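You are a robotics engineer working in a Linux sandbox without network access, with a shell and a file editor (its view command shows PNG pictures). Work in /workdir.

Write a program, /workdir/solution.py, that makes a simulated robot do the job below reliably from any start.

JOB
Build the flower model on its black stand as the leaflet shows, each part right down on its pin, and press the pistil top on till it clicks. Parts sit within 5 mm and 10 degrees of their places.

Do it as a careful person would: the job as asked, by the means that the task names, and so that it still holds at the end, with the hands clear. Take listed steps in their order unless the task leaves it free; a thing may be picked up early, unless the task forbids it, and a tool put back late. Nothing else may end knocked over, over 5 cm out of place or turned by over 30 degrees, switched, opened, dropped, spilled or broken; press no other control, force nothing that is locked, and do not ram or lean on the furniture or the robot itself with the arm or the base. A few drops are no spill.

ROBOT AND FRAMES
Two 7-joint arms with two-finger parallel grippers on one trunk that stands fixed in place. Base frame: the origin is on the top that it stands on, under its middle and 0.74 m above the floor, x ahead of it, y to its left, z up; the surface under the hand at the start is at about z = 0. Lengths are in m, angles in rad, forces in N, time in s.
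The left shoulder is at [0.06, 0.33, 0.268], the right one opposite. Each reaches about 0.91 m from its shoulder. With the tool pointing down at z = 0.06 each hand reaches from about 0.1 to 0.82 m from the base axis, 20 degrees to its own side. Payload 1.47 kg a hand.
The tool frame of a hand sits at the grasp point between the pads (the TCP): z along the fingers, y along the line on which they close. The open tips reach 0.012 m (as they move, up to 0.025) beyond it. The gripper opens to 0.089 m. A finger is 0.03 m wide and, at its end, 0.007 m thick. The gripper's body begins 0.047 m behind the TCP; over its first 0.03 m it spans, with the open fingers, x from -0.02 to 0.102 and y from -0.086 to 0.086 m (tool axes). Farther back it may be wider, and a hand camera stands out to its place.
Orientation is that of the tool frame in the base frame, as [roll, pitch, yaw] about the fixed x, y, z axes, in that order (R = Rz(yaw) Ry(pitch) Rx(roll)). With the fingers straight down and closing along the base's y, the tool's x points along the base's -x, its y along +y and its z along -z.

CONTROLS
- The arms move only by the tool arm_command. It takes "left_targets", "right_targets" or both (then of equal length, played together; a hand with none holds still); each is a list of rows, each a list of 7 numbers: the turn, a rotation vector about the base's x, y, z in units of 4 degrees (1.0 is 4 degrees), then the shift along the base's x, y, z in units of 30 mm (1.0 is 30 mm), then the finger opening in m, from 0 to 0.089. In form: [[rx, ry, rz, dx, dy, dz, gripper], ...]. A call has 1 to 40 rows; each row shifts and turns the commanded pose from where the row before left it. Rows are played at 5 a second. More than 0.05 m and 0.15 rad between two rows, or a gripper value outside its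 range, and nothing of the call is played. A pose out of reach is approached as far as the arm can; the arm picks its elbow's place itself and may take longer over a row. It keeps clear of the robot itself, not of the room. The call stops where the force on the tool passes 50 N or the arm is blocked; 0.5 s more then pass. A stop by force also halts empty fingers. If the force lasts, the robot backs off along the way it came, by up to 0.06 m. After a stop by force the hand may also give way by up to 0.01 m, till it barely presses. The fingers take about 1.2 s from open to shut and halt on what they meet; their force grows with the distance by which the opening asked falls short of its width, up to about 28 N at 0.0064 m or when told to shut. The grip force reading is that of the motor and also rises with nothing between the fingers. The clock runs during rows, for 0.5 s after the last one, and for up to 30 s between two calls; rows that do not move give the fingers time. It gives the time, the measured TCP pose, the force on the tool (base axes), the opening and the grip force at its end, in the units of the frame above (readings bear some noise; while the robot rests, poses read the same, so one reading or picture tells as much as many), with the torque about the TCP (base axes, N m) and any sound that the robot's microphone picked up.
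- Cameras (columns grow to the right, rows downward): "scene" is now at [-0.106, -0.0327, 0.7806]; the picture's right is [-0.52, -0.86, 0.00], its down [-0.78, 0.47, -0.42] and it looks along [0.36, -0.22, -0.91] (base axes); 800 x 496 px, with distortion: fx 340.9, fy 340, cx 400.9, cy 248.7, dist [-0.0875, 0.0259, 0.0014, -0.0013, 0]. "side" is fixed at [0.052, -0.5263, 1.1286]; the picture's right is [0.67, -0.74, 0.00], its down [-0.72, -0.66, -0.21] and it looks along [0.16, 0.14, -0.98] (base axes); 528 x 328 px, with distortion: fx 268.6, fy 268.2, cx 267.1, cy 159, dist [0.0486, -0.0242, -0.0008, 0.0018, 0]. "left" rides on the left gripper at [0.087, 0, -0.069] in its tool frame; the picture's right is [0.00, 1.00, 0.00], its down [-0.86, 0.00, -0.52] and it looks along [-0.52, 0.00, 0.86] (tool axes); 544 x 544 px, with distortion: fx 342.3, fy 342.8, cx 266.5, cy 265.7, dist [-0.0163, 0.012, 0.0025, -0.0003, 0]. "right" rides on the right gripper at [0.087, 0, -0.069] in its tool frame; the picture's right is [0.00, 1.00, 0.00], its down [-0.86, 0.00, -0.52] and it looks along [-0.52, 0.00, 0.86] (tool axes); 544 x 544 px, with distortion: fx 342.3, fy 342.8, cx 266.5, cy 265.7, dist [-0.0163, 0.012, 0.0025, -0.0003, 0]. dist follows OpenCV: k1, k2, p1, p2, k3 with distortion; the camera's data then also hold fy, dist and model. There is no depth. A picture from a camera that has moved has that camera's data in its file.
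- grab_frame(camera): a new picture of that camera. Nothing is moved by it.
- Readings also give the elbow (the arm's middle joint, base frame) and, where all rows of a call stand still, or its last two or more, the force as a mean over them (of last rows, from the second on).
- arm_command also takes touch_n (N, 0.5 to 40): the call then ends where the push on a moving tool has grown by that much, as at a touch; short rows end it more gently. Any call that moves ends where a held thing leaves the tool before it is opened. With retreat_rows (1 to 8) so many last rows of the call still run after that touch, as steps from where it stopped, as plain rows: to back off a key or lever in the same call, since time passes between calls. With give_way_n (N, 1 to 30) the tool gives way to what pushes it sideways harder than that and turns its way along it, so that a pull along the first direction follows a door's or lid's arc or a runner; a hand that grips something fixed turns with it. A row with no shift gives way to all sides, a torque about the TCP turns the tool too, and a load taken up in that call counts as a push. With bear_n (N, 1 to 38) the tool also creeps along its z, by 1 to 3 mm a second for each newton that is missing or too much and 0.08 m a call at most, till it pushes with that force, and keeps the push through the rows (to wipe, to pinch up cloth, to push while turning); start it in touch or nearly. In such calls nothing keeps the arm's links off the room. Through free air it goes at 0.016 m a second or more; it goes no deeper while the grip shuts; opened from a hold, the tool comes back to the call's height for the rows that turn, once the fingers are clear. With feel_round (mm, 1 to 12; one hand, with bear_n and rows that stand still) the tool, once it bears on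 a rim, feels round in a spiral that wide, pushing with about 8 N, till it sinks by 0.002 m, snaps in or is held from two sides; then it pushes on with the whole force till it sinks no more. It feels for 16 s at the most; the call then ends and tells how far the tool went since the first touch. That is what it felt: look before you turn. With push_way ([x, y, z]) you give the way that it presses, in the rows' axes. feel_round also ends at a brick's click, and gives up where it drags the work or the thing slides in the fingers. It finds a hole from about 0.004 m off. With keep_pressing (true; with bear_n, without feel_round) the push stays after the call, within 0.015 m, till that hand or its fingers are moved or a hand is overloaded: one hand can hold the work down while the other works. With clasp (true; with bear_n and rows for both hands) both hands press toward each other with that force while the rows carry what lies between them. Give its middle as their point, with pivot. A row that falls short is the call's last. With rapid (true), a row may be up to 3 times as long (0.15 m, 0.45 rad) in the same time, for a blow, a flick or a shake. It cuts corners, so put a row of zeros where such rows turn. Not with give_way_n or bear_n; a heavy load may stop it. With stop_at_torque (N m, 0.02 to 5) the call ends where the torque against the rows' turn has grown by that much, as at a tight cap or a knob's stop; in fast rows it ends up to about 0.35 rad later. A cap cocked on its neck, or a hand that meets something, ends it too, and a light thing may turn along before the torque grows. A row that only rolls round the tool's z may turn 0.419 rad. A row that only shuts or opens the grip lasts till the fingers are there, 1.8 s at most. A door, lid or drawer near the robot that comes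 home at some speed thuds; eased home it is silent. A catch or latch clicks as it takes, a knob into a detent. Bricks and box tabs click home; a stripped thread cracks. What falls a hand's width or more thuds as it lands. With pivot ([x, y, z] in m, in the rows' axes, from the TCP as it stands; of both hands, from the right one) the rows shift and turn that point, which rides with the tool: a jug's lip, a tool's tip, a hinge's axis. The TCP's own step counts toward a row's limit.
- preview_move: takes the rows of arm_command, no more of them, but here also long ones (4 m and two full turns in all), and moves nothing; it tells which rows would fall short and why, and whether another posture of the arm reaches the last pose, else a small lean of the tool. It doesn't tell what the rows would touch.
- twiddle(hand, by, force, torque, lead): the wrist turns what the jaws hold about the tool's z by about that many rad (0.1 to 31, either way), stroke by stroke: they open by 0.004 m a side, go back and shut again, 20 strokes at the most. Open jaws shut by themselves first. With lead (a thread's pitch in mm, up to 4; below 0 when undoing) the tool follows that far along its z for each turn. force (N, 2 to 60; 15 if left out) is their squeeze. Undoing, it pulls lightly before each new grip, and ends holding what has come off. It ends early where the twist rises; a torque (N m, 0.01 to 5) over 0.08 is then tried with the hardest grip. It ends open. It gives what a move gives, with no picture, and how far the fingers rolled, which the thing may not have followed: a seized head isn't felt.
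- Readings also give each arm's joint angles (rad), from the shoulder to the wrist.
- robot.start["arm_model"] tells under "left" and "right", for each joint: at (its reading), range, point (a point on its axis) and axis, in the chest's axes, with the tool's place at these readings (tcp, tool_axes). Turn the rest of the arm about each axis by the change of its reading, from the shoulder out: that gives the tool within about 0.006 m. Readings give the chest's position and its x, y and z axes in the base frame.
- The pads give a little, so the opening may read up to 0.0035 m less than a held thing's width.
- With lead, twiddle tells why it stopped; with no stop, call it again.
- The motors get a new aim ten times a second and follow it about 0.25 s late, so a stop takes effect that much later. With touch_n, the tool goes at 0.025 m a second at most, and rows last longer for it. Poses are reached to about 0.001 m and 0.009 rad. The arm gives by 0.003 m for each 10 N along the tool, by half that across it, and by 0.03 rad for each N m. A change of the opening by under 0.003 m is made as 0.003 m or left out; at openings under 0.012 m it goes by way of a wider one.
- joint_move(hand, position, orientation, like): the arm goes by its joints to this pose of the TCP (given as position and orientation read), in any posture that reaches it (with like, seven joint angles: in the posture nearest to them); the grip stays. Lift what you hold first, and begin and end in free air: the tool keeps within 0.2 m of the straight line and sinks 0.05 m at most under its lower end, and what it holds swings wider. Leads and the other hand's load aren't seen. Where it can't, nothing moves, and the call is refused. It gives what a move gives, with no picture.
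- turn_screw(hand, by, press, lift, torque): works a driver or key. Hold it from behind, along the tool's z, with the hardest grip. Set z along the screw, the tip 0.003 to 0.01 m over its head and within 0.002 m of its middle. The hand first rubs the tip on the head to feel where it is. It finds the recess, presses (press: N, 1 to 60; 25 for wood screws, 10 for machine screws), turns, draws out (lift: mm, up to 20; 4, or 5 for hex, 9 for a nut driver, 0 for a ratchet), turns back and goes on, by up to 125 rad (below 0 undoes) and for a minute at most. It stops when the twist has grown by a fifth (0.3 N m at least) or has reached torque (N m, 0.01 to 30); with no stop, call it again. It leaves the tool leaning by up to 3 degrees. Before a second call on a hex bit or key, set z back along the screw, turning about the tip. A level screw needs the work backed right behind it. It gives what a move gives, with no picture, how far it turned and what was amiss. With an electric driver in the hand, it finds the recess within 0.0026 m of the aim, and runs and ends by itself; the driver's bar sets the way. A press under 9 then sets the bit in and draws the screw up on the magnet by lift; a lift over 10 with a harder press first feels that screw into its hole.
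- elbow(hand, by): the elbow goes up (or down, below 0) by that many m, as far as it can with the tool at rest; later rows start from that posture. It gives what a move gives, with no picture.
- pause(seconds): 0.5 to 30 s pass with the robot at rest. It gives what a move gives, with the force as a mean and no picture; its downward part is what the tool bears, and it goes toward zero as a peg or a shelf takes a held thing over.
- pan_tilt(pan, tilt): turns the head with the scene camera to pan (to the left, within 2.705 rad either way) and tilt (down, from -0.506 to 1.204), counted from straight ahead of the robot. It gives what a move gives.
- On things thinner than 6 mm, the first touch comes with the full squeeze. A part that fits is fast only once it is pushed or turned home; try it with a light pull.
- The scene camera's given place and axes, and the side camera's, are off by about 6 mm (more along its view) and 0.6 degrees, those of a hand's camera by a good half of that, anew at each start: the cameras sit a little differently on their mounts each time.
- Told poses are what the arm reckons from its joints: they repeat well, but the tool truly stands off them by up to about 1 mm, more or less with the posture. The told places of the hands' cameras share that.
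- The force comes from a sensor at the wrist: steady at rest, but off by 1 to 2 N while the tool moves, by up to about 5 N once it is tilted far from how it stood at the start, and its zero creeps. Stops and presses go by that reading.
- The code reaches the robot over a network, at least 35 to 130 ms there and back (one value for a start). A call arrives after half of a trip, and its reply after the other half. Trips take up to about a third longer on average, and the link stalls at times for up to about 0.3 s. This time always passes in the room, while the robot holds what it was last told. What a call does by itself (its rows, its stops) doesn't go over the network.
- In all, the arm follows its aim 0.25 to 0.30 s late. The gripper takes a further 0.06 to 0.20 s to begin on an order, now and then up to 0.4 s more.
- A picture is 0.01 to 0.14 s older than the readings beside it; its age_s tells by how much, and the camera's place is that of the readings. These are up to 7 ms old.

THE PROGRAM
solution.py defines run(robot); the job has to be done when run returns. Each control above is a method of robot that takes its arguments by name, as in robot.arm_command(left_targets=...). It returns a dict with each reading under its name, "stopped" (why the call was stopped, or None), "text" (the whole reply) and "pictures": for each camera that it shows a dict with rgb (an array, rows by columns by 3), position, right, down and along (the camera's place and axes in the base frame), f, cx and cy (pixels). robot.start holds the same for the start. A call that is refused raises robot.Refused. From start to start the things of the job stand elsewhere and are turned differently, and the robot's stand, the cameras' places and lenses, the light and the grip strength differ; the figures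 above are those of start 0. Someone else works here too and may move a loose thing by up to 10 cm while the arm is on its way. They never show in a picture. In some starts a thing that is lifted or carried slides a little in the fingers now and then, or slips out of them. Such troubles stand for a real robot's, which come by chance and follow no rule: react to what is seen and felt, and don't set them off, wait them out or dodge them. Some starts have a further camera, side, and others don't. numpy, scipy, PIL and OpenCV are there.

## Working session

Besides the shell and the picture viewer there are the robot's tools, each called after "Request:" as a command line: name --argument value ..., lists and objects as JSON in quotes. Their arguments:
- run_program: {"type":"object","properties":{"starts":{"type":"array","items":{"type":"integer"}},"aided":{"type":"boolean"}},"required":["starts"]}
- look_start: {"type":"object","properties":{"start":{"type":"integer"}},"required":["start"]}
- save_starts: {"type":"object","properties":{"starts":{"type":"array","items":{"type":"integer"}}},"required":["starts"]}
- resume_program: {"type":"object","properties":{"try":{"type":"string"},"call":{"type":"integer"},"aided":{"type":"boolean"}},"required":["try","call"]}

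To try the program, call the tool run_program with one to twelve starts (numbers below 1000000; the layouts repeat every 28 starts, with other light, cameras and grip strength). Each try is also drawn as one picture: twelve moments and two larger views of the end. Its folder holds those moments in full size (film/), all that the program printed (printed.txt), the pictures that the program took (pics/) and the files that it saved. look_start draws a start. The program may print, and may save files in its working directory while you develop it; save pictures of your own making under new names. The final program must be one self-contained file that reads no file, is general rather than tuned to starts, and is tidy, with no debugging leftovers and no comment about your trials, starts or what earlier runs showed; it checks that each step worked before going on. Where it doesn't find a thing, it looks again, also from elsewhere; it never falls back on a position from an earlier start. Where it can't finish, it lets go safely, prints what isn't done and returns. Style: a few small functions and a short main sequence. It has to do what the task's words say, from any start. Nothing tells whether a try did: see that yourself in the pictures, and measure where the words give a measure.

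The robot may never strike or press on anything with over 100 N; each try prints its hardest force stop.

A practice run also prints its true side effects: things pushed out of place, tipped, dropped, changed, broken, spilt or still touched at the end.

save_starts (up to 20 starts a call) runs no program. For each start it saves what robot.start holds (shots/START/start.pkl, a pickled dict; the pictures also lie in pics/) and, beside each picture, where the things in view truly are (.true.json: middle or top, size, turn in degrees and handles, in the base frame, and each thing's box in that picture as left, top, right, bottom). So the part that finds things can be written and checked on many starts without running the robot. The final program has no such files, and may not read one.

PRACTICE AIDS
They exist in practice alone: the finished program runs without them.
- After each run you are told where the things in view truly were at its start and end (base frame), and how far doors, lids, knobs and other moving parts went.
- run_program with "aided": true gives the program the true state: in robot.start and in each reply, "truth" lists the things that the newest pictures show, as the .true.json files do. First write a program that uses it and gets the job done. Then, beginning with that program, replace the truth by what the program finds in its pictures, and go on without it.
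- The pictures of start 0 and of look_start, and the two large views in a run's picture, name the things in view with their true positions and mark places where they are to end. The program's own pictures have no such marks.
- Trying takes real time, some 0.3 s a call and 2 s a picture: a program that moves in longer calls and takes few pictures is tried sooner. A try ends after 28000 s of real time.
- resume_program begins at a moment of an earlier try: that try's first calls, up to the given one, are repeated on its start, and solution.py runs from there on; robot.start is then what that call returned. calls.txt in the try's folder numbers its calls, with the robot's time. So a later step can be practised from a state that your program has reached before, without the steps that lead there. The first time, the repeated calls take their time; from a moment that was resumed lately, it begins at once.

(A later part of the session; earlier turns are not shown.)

```bash
cd /workdir; ls; wc -l src/*; cat dev/build.sh; cat dev/exp15.py; cat dev/xlog.py
```

```text
__pycache__
dev
my
pics
runs
shots
solution.py
src
start0
    83 src/a_geometry.py
   159 src/b_shapes.py
   227 src/c_vision.py
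   264 src/c_wsearch.py
   294 src/d_arm.py
   230 src/e_cell.py
   422 src/f_grasp.py
   370 src/g_hands.py
  2049 total
#!/bin/bash
# build.sh          -> final solution (debug lines stripped);  build.sh dev/xlog.py [more] -> with logging
cd /workdir
if [ $# -eq 0 ]; then cat src/[a-z]_*.py | grep -v '#D$' > solution.py; else cat src/[a-z]_*.py "$@" > solution.py; fi
python -m py_compile solution.py


def _run(robot):
    cell = Cell(robot); cell.survey()
    def lying(p): return p.points[:, 2].min() < 0.007
    near = lambda p: min(norm(p.centre[:2] - f.T[:2, 3]) for f in cell.fixtures)
    parts = sorted(filter(lying, cell.loose()), key=near)
    kinds = {}
    for p in parts[1:]: kinds.setdefault(p.kind, p)
    def clear(self):
        self.look_under(); return self.shove()
    Planner.clear = clear
    for p in parts[:1] + list(kinds.values())[:5]:
        try: log('EXP', relocate(cell, p, Planner.clear))
        except Trouble as t: log('TROUBLE', t)
    for arm in cell.arms: cell.park(arm)


import pickle, time, traceback
np.set_printoptions(suppress=True, precision=1, linewidth=200)
STATE = {'calls': 0, 'cell': None}
def log(*a):
    c = STATE['cell']; t = c.arms[0].readings.get('clock', 0) if c else 0
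    with open('log.txt', 'a') as f: print(f"{STATE['calls']} {t:.0f}", *a, file=f)
def fmt(T): e = untwist(T); return f'{e[:3] / MM}{e[3:] / DEG}'.replace('  ', ' ').replace('[ ', '[')
def tiltof(T): return np.degrees(np.arccos(np.clip(T[2, 2], -1, 1)))
def state(arm): return f"open {arm.opening / MM:.1f} F{arm.read('ft_force')} {'stop' if arm.readings.get('stopped') else ''}"
def describe(plan):
    g = plan.grasp; tip = g.T @ shift(z=tip_reach(g.width))
    return f"{plan.arm.hand[0]} w{g.width/MM:.0f}+{plan.play/MM:.0f} tip{np.round(tip[:3,3]/MM).astype(int).tolist()} lean {180-tiltof(plan.source@g.T):.0f}/{180-tiltof(plan.end@g.T):.0f} to {plan.end[:2,3].round(2).tolist()}"
_call, _picture, _init, _run = Arm.call, Arm.picture, Cell.__init__, run
def snapshot(c):
    return dict(things=[(t.kind, t.T.copy(), None if t.seat is None else next(i for i, s in enumerate(SEATS[t.kind]) if s is t.seat)) for t in c.things],
                arms={a.hand: (a.camera.mount, a.camera.wood, a.rest, a.bulk, a.wall) for a in c.arms}, surveys=c.surveys,
                held={a.hand: (a.part.kind, a.part.T, a.grasp.T, a.grasp.width) for a in c.arms if a.part})
def restore(c, d):
    c.things = [Thing(k, T) for k, T, _ in d['things']]; c.stand = c.things[0] if c.things else None; c.surveys = d['surveys']
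    for t, (k, _, i) in zip(c.things, d['things']): t.seat = None if i is None else SEATS[k][i]
    for a in c.arms:
        a.camera.mount, a.camera.wood, a.rest, a.bulk, a.wall = d['arms'][a.hand]
        if a.hand in d.get('held', {}): k, T, G, w = d['held'][a.hand]; a.part, a.grasp = Thing(k, T), Grasp(G, w)
def call(self, control, **k):
    STATE['calls'] += 1
    try: r = _call(self, control, **k)
    except self.robot.Refused: log('  REFUSED', control, round(np.abs(self.posture - k.get('like', 0)).max(), 2)); raise
    heard = [l for l in r['text'].split('\n') if any(w in l.lower() for w in ('sound', 'microphone', 'click', 'thud', 'heard'))]
    if heard: log('  SOUND', r.get('heard'))
    if r.get('stopped') and 'as was asked' not in str(r['stopped']): log('  STOP', control, r['stopped'])
    return r
def picture(self):
    v = _picture(self); v.name = f"v{STATE['calls']}"
    pic = dict(dist=v.dist, f=v.focal[0], fy=v.focal[1], cx=v.middle[0], cy=v.middle[1])
    pic.update(zip(('right', 'down', 'along'), (v.tool @ MOUNT)[:3, :3].T))
    d = {k: x for k, x in self.readings.items() if k not in ('pictures', 'arm_model', 'text')}
    d.update(pic=pic, hand=self.hand, call=STATE['calls'], **snapshot(STATE['cell']))
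    with open('views.pkl', 'ab') as f: pickle.dump(d, f)
    return v
def init(self, robot):
    _init(self, robot); STATE['cell'] = self
    pickle.dump({k: v for k, v in robot.start.items() if k != 'pictures'}, open('start.pkl', 'wb'))
def run(robot):
    t = time.time()
    try: _run(robot)
    except Exception: log(traceback.format_exc()); raise
    log('END real', round(time.time() - t), 'cpu', round(time.process_time()))
Arm.call, Arm.picture, Cell.__init__ = call, picture, init
## context 10
Added Planner.drag/clear (fingertip drag fallback), round-robin of ways in advance (part.tries Counter), wide re-search in inspect, venture(), PATIENCE. Backup before: my/src_ctx10a. dev/mem.sh logs memory to my/mem.txt (background). run 027 = dev/exp15.py drag test.
```

```bash
cd /workdir; cat src/g_hands.py
```

```text
# ---------------------------------------------------------------- handling

PIN_HEIGHTS = {"leaf": 0.017, "sepal": 0.017, "cup": 0.037, "core": 0.034, "pistil": 0.020, "stamen": 0.013, "petal": 0.017}
SLIDE = np.array([0.004, 0.001, 0.004, 0.06, 0.2, 0.12])
TOUCH = 6
PATIENCE = 6000  # seconds after which nothing more is tried anew


def pinched(view, shape, T):
    """Tells whether a shape at T fills the gap between the pads."""
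    x, y, z = apply(inv(view.tool @ shift(z=tip_reach(view.opening))) @ T, shape.points).T
    y = y[(np.abs(x) < 0.016) & (z < 0.001) & (z > -0.038)]
    return len(y) > 0 and max(abs(y.max() - view.opening / 2), abs(y.min() + view.opening / 2)) < 0.0035


def look_at_hand(cell, arm):
    """Notes from a picture how the held part sits in the fingers. Gives the picture, and whether it has slid."""
    view, part, shape = arm.picture(), arm.part, arm.part.shape
    if view.opening < 0.001:
        arm.part = None
        raise Lost(f"a {part.kind} has slipped out")
    part.T = T = view.tool @ inv(arm.grasp.T)
    sight, pads = Sight([view], cell.around(part, 0.05)), view.tool @ shift(z=tip_reach(view.opening) - 0.006)

    def slide(T1):
        return norm(untwist(inv(pads) @ T1 @ inv(T) @ pads) / SLIDE[[0, 0, 0, 4, 4, 4]])

    x, _, z = (inv(pads) @ view.T)[:3, 3]
    firm = (0.002, 0.001, 0.002 if part.kind in BLADED else 0.00002, 0.03, 0.03 if shape.radius < 0.025 else 0.1, 0.03)
    part.T = sight.fit(shape, T, (6, 4, 2, 1.5), firm, pads @ turn("y", np.arctan2(x, z)))
    support = sight.support(shape, part.T)
    log("  held", round(support, 2), fmt(inv(T) @ part.T), "open", round(view.opening / MM, 1), view.name)  #D
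    for scale, enough in ((1, 0.45 if slide(part.T) < 0.6 else 1), (2.5, 0.36)):
        if support < enough:
            fits = [sight.fit(shape, pads @ twist(step) @ inv(pads) @ T, (14, 9, 6, 4, 2, 1.5), (0.004,) * 3 + (0.12, 0.2, 0.12), pads)
                    for step in np.random.default_rng(0).normal(0, SLIDE * (scale, 1, scale, 1, scale, 1), (150, 6))]
            rated = [(sight.support(shape, fit), fit) for fit in fits if pinched(view, shape, fit)]
            if rated: log("  SLID?", round(max(r[0] for r in rated), 2), fmt(inv(T) @ max(rated, key=lambda r: r[0])[1]), len(rated))  #D
            _, part.T = max([(max(0.33, support + 0.08), part.T)] + rated, key=lambda each: each[0])
            support = sight.support(shape, part.T)
    arm.grasp, part.worth = Grasp(inv(part.T) @ view.tool, view.opening + 0.0007), support
    return view, slide(part.T) > 0.8


def reach_for(cell, part, plan, views):
    """Brings the open fingers from free air around a part, their way corrected by a last picture."""
    arm = plan.arm
    if not arm.move(plan.source @ plan.grasp.T @ shift(z=-BACK), touch_n=TOUCH):
        raise Trouble(f"something is in the way to a {part.kind}")
    view, near = arm.picture(), cell.around(part, 0.06)
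    part.T = Sight(views + [view], near).fit(part.shape, plan.source, (3, 2, 1.5), NEARLY)
    sight = Sight([view], near)
    log("  before", round(sight.support(part.shape, sight.fit(part.shape, part.T, (3, 2), NEARLY)), 2), round(colour_share(part, sight), 2), fmt(inv(plan.source) @ part.T), view.name)  #D
    if sight.support(part.shape, sight.fit(part.shape, part.T, (3, 2), NEARLY)) < 0.25 and colour_share(part, sight) < 0.5:
        raise Trouble(f"a {part.kind} has been moved")
    tool = part.T @ plan.grasp.T
    if not (arm.move(tool @ shift(z=-0.6 * BACK), touch_n=TOUCH) and arm.move(tool, stride=0.003, touch_n=TOUCH)):
        raise Trouble(f"the fingers met something at a {part.kind}")


def take(cell, part, plan, views):
    """Picks a part up and lifts it into free air."""
    arm, grasp, opening = plan.arm, plan.grasp, min(plan.grasp.width + plan.play, WIDE)
    arm.grip(opening)
    gate = arm.aim
    try:
        reach_for(cell, part, plan, views)
        arm.grip(0)
        log("  grip", round(grasp.width / MM, 1), state(arm))  #D
        if not max(grasp.width - 0.005, 0.001) < arm.opening < grasp.width + 0.003:
            raise Trouble(f"the fingers missed a {part.kind}")
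        if not arm.move(plan.lift @ arm.aim, stride=0.004, touch_n=2 * TOUCH):
            if arm.holds():
                arm.move(part.T @ grasp.T, touch_n=TOUCH)
            raise Trouble(f"a {part.kind} didn't come along")
    except Trouble:
        arm.grip(opening)
        arm.move(inv(plan.out) @ gate, touch_n=2 * TOUCH)
        arm.move(gate)
        raise
    cell.things.remove(part)
    arm.part, arm.grasp = part, grasp
    arm.move(plan.out @ arm.aim)
    look_at_hand(cell, arm)


def shove(cell, part, plan):
    """Sets the shut fingertips beside a part and pushes it along."""
    arm, tool = plan.arm, plan.source @ plan.grasp.T
    cell.mishaps.append((arm, tool))
    arm.grip(0)
    if arm.move(tool @ shift(z=-BACK), touch_n=TOUCH) and arm.move(tool, stride=0.003, touch_n=4):
        arm.move(plan.lift @ tool, stride=0.004, touch_n=4)
        log("  shoved", (arm.tool - tool)[:3, 3] / MM, plan.lift[:2, 3] / MM, state(arm))  #D
        arm.move(pose(p=-0.003 * unit(plan.lift[:3, 3])) @ arm.aim)
        part.T = plan.end
    arm.move(plan.out @ arm.aim, stride=0.01)


def carry(cell, arm, targets):
    """Brings the held part over the best of a planner's `targets`. Gives that target and the step back out."""
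    for _ in range(5):
        planner = Planner(cell, arm.part)
        found = planner.ending(arm, targets(planner))
        if found is None:
            break
        end, posture, out = found
        with cell.venture(arm, end @ arm.grasp.T):
            arm.travel(posture, planner.room)
        view, slid = look_at_hand(cell, arm)
        if cell.stand_in([view], arm.part) is None:
            cell.follow_stand(arm)
        elif not slid:
            return end, out
    raise Trouble(f"the {arm.part.kind} can't get there as it is held")


def let_go(cell, arm):
    """Opens the fingers a little and draws them back."""
    cell.things.append(arm.part)
    arm.part = None
    arm.grip(min(arm.grasp.width + SNUG, WIDE))
    arm.move(arm.aim @ shift(z=-BACK), stride=0.004, touch_n=2 * TOUCH)


def set_down(cell, arm, wished=()):
    """Lays the held part on a free spot of the table."""
    part = arm.part
    roll, pitch, _ = Rotation.from_matrix(part.T[:3, :3]).as_euler("xyz", degrees=True)
    rests = RESTS[part.kind] + [(roll, pitch, 6)]
    end, out = carry(cell, arm, lambda planner: [(T, -9) for T in wished] + planner.on_table(rests))
    if arm.move(shift(z=0.008) @ end @ arm.grasp.T, touch_n=TOUCH):
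        arm.move(shift(z=-0.001) @ end @ arm.grasp.T, stride=0.0007, touch_n=3)
    part.T = arm.tool @ inv(arm.grasp.T)
    log("  down", fmt(inv(end) @ part.T), state(arm))  #D
    let_go(cell, arm)
    arm.move(out @ arm.aim)


def lower(arm, tool, pin):
    """Lowers a held part onto a pin of some height till it meets something. Gives how far short of `tool` it ends."""
    def short():
        return (arm.tool - tool)[2, 3]

    if arm.move(shift(z=pin + 0.003) @ tool, stride=0.003, touch_n=TOUCH):
        if not arm.move(shift(z=pin - 0.006) @ tool, stride=0.0007, touch_n=3.5):
            log("  caught", round(short() / MM, 1))  #D
            arm.feel(short() - pin + 0.007, touch_n=4 if arm.part.kind in BLADED else 7, give_way_n=1.5)
        if short() > pin - 0.005 and arm.part.kind in ("cup", "core"):
            log("  feels", round(short() / MM, 1))  #D
            arm.feel(0, bear_n=6, feel_round=5, push_way=[0, 0, -1])
        for height, stride, force in ((0.003, 0.0015, 8), (-0.002, 0.0007, 5)):
            if height < short() < pin - 0.004:
                arm.move(shift(z=height - (arm.aim - tool)[2, 3]) @ arm.aim, stride=stride, touch_n=force)
    log("  slid", round(short() / MM, 1), "off", (arm.tool - tool)[:2, 3] / MM, state(arm))  #D
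    return short()


def height_in(cell, view, part, seat):
    """How far above a seat one picture shows a part."""
    return cell.height_on_pin([view], part, cell.seat_in([view], seat, part))


def slide_on(cell, arm, end):
    """Slides the held part down its pin to `end` on the stand. If it catches, tries around where it went deepest."""
    part, pin, planner = arm.part, PIN_HEIGHTS[arm.part.kind], Planner(cell, arm.part)
    offsets, best = [(0, 0), *product(np.arange(-3, 4) * 0.002, np.arange(-2, 3) * 0.0018)], (np.inf, (0, 0))
    for _ in range(12):
        if not arm.move(shift(z=pin + 0.009) @ cell.stand.T @ end @ arm.grasp.T, touch_n=2 * TOUCH) and arm.holds():
            raise Trouble(f"something is in the way of the {part.kind}")
        view, slid = look_at_hand(cell, arm)
        place = cell.seat_in([view], end, part)
        if part.worth < 0.25 or slid and np.isinf(planner.hand_cost(place, arm.grasp, SNUG, 8)):
            break
        if not slid:
            offset = offsets.pop(norm(np.subtract(offsets, best[1]) * (0.6, 1)).argmin())
            way = unit((place - view.T)[:3, 3] * (1, 1, 0))
            log("  try", np.array(offset) / MM)  #D
            short = lower(arm, pose(p=offset @ np.array([way, np.cross((0, 0, 1), way)])) @ place @ arm.grasp.T, pin)
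            best, part.T = min(best, (max(short, pin - 0.006) + norm(offset), offset)), arm.tool @ inv(arm.grasp.T)
            if short < 0.005 and not height_in(cell, arm.picture(), part, end) > 0.007:
                return
    raise Trouble(f"the {part.kind} doesn't go onto its pin")


def press(cell, part, forces):
    """Presses a part down its pin with shut fingers, harder and harder till it clicks. Tells whether it did."""
    way = Planner(cell, part).pressing()
    if way is None:
        log("  no way to press")  #D
        return False
    arm, posture, out, tool = way
    cell.park(arm.other)
    arm.travel(posture, cell.room())
    arm.grip(0)
    tool, clicked = cell.seat_in([arm.picture()], inv(cell.stand.T) @ tool, part), False
    arm.move(tool @ shift(z=-BACK), touch_n=TOUCH)
    for force in forces:
        if not clicked and arm.move(shift(z=0.009) @ tool, touch_n=TOUCH):
            arm.move(shift(z=-0.005 - 0.0004 * force) @ tool, stride=0.0006, touch_n=force)
            clicked = any(sound in arm.readings["text"] for sound in ("snap", "click"))
    height = (arm.tool - tool)[2, 3]
    log("  press", arm.hand, round(height / MM, 1), state(arm), "lean", round(180 - tiltof(tool)))  #D
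    arm.move(tool @ shift(z=-BACK))
    arm.move(out @ arm.aim)
    part.raised = max(0, height - 0.001)
    if height < -0.006:
        raise Lost(f"the {part.kind} isn't on its pin")
    return clicked


def insert(cell, arm):
    """Sets the held part on a free pin and sees that it is right down. If it doesn't go on, it is still held."""
    part = arm.part
    end, out = carry(cell, arm, Planner.on_seats)
    gate, end = arm.aim, inv(cell.stand.T) @ end
    log("  to", part.kind, (end[:2, 3] / MM).round(), "lean", round(180 - tiltof(gate)))  #D
    try:
        with cell.venture(arm, cell.stand.T @ end @ arm.grasp.T):
            slide_on(cell, arm, end)
    except Trouble:
        arm.move(shift(z=max(0, gate[2, 3] - out[2, 3] - arm.aim[2, 3])) @ arm.aim, touch_n=2 * TOUCH)
        arm.move(gate)
        raise
    part.T, part.seat = cell.stand.T @ end, min(cell.free_seats(part.kind), key=lambda seat: norm((seat - end)[:3, 3]))
    let_go(cell, arm)
    views = chain([arm.picture()], islice(cell.looks(arm, part), 3))
    arm.move(out @ arm.aim)
    part.raised = next(filter(np.isfinite, (height_in(cell, view, part, end) for view in views)), None)
    if part.raised is None:
        part.seat, part.raised = None, 0.0
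        raise Lost(f"the {part.kind} hasn't stayed on its pin")


# ---------------------------------------------------------------- the job

def settle(cell):
    """Presses the pistil top on till it clicks, and presses down any other part that stands too high.

    One that stays too high counts as loose again."""
    for part in cell.seated():
        if part.kind == "pistil" and not part.clicked and len(cell.free_seats("stamen")) == len(SEATS["stamen"]):
            part.clicked = press(cell, part, [20, 34]) or press(cell, part, [34])
        elif part.raised > 0.0036:
            press(cell, part, [TOUCH])
        if part.raised > 0.005:
            part.T, part.seat = shift(z=part.raised) @ part.T, None
        part.raised = 0.0


def relocate(cell, part, how):
    """Takes a part where `how`, one of the planner's methods, leads it. Tells whether there was a way."""
    plan = how(Planner(cell, part))
    if plan is None:
        return False
    log(part.kind, how.__name__, part.centre.round(2).tolist(), describe(plan))  #D
    part.tries[how] += 1
    views = cell.inspect(plan.arm, part)
    plan = how(Planner(cell, part))
    if plan is None:
        return False
    log("  plan", describe(plan))  #D
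    cell.park(plan.arm.other)
    with cell.venture(plan.arm, plan.source @ plan.grasp.T):
        plan.arm.travel(plan.posture, cell.room())
        if plan.grasp.width:
            take(cell, part, plan, views)
        else:
            shove(cell, part, plan)
    if how in (Planner.direct, Planner.sideways):
        insert(cell, plan.arm)
    elif plan.grasp.width:
        set_down(cell, plan.arm, [plan.end])
    if how is Planner.clear:
        cell.inspect(plan.arm, part)
    return True


def make_room(cell, kind):
    """Moves aside the loose parts that the next parts on the stand would cover or shut in."""
    ghosts = cell.flower([kind])
    outline = cKDTree(np.vstack([ghost.points[:, :2] for ghost in ghosts]))
    for part in cell.loose():
        while part.tries[Planner.clear] < 3:
            gap = outline.query(part.points[:, :2])[0].min()
            in_the_way = gap < 0.005 or gap < 0.07 and not Planner(cell, part, ghosts).aside()
            if not (in_the_way and relocate(cell, part, Planner.clear)):
                break


def advance(cell, kind):
    """Makes one move toward seating a part of a kind: the simplest of those that have been tried least.

    Toppled blades go first, while they have the choice of pins."""
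    parts = sorted(cell.loose([kind]), key=lambda part: norm(part.centre - cell.stand.centre))
    if not parts:
        raise Lost(f"a {kind} is missing")
    ways = Planner.direct, Planner.detour, Planner.sideways
    toppled = [part for part in parts if kind in BLADED and part.T[2, 2] < 0.5]
    neighbours = [other for part in parts + cell.flower([kind]) for other in cell.around(part, 0.07) if other.loose]
    moves = [*product(toppled, ways), *((part, how) for how in ways for part in parts),
             *product(parts + neighbours, [Planner.clear])]
    turns = {(part, how): part.tries[how] // (2 if how is Planner.direct else 1) for part, how in moves}
    if not any(relocate(cell, *move) for move in sorted(turns, key=turns.get) if turns[move] < 3):
        cell.mishaps.clear()
        raise Lost(f"no way to take a {kind}")


def build(cell):
    """Does the leaflet's steps in their order, as far as they are still to be done, and checks the whole."""
    settle(cell)
    for kind in SEATS:
        if cell.free_seats(kind):
            make_room(cell, kind)
        while cell.free_seats(kind):
            advance(cell, kind)
            settle(cell)
    cell.audit()
    settle(cell)
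    if any(map(cell.free_seats, SEATS)):
        raise Lost("a part is no longer on its pin")


def recover(cell, lost):
    """Empties the hands and, if things are not where they were, looks for them anew."""
    for arm in cell.arms:
        if arm.part:
            arm.holds()
            look_at_hand(cell, arm)
            if lost:
                cell.follow_stand(arm)
            set_down(cell, arm)
    if lost:
        cell.survey()


def finish(cell):
    """Takes the hands out of the way and tells what isn't done."""
    for arm in cell.arms:
        if arm.part:
            arm.move(shift(z=-0.4) @ arm.aim, stride=0.005, touch_n=3)
            let_go(cell, arm)
            arm.move(shift(z=0.1) @ arm.aim)
        with suppress(Trouble):
            cell.park(arm)
            arm.grip(WIDE)
    for kind in SEATS:
        if cell.free_seats(kind):
            print(f"Not done: {len(cell.free_seats(kind))} of the {kind} parts.")
    if not any(part.clicked for part in cell.seated()):
        print("Not done: the pistil top hasn't clicked.")


def run(robot):
    cell, lost = Cell(robot), True
    for _ in range(40):
        try:
            recover(cell, lost)
            lost = False
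            build(cell)
            log("COMPLETE")  #D
            break
        except Trouble as trouble:
            log("TROUBLE", trouble)  #D
            lost = lost or isinstance(trouble, Lost)
        if cell.arms[0].readings["clock"] > PATIENCE:
            break
    finish(cell)
```

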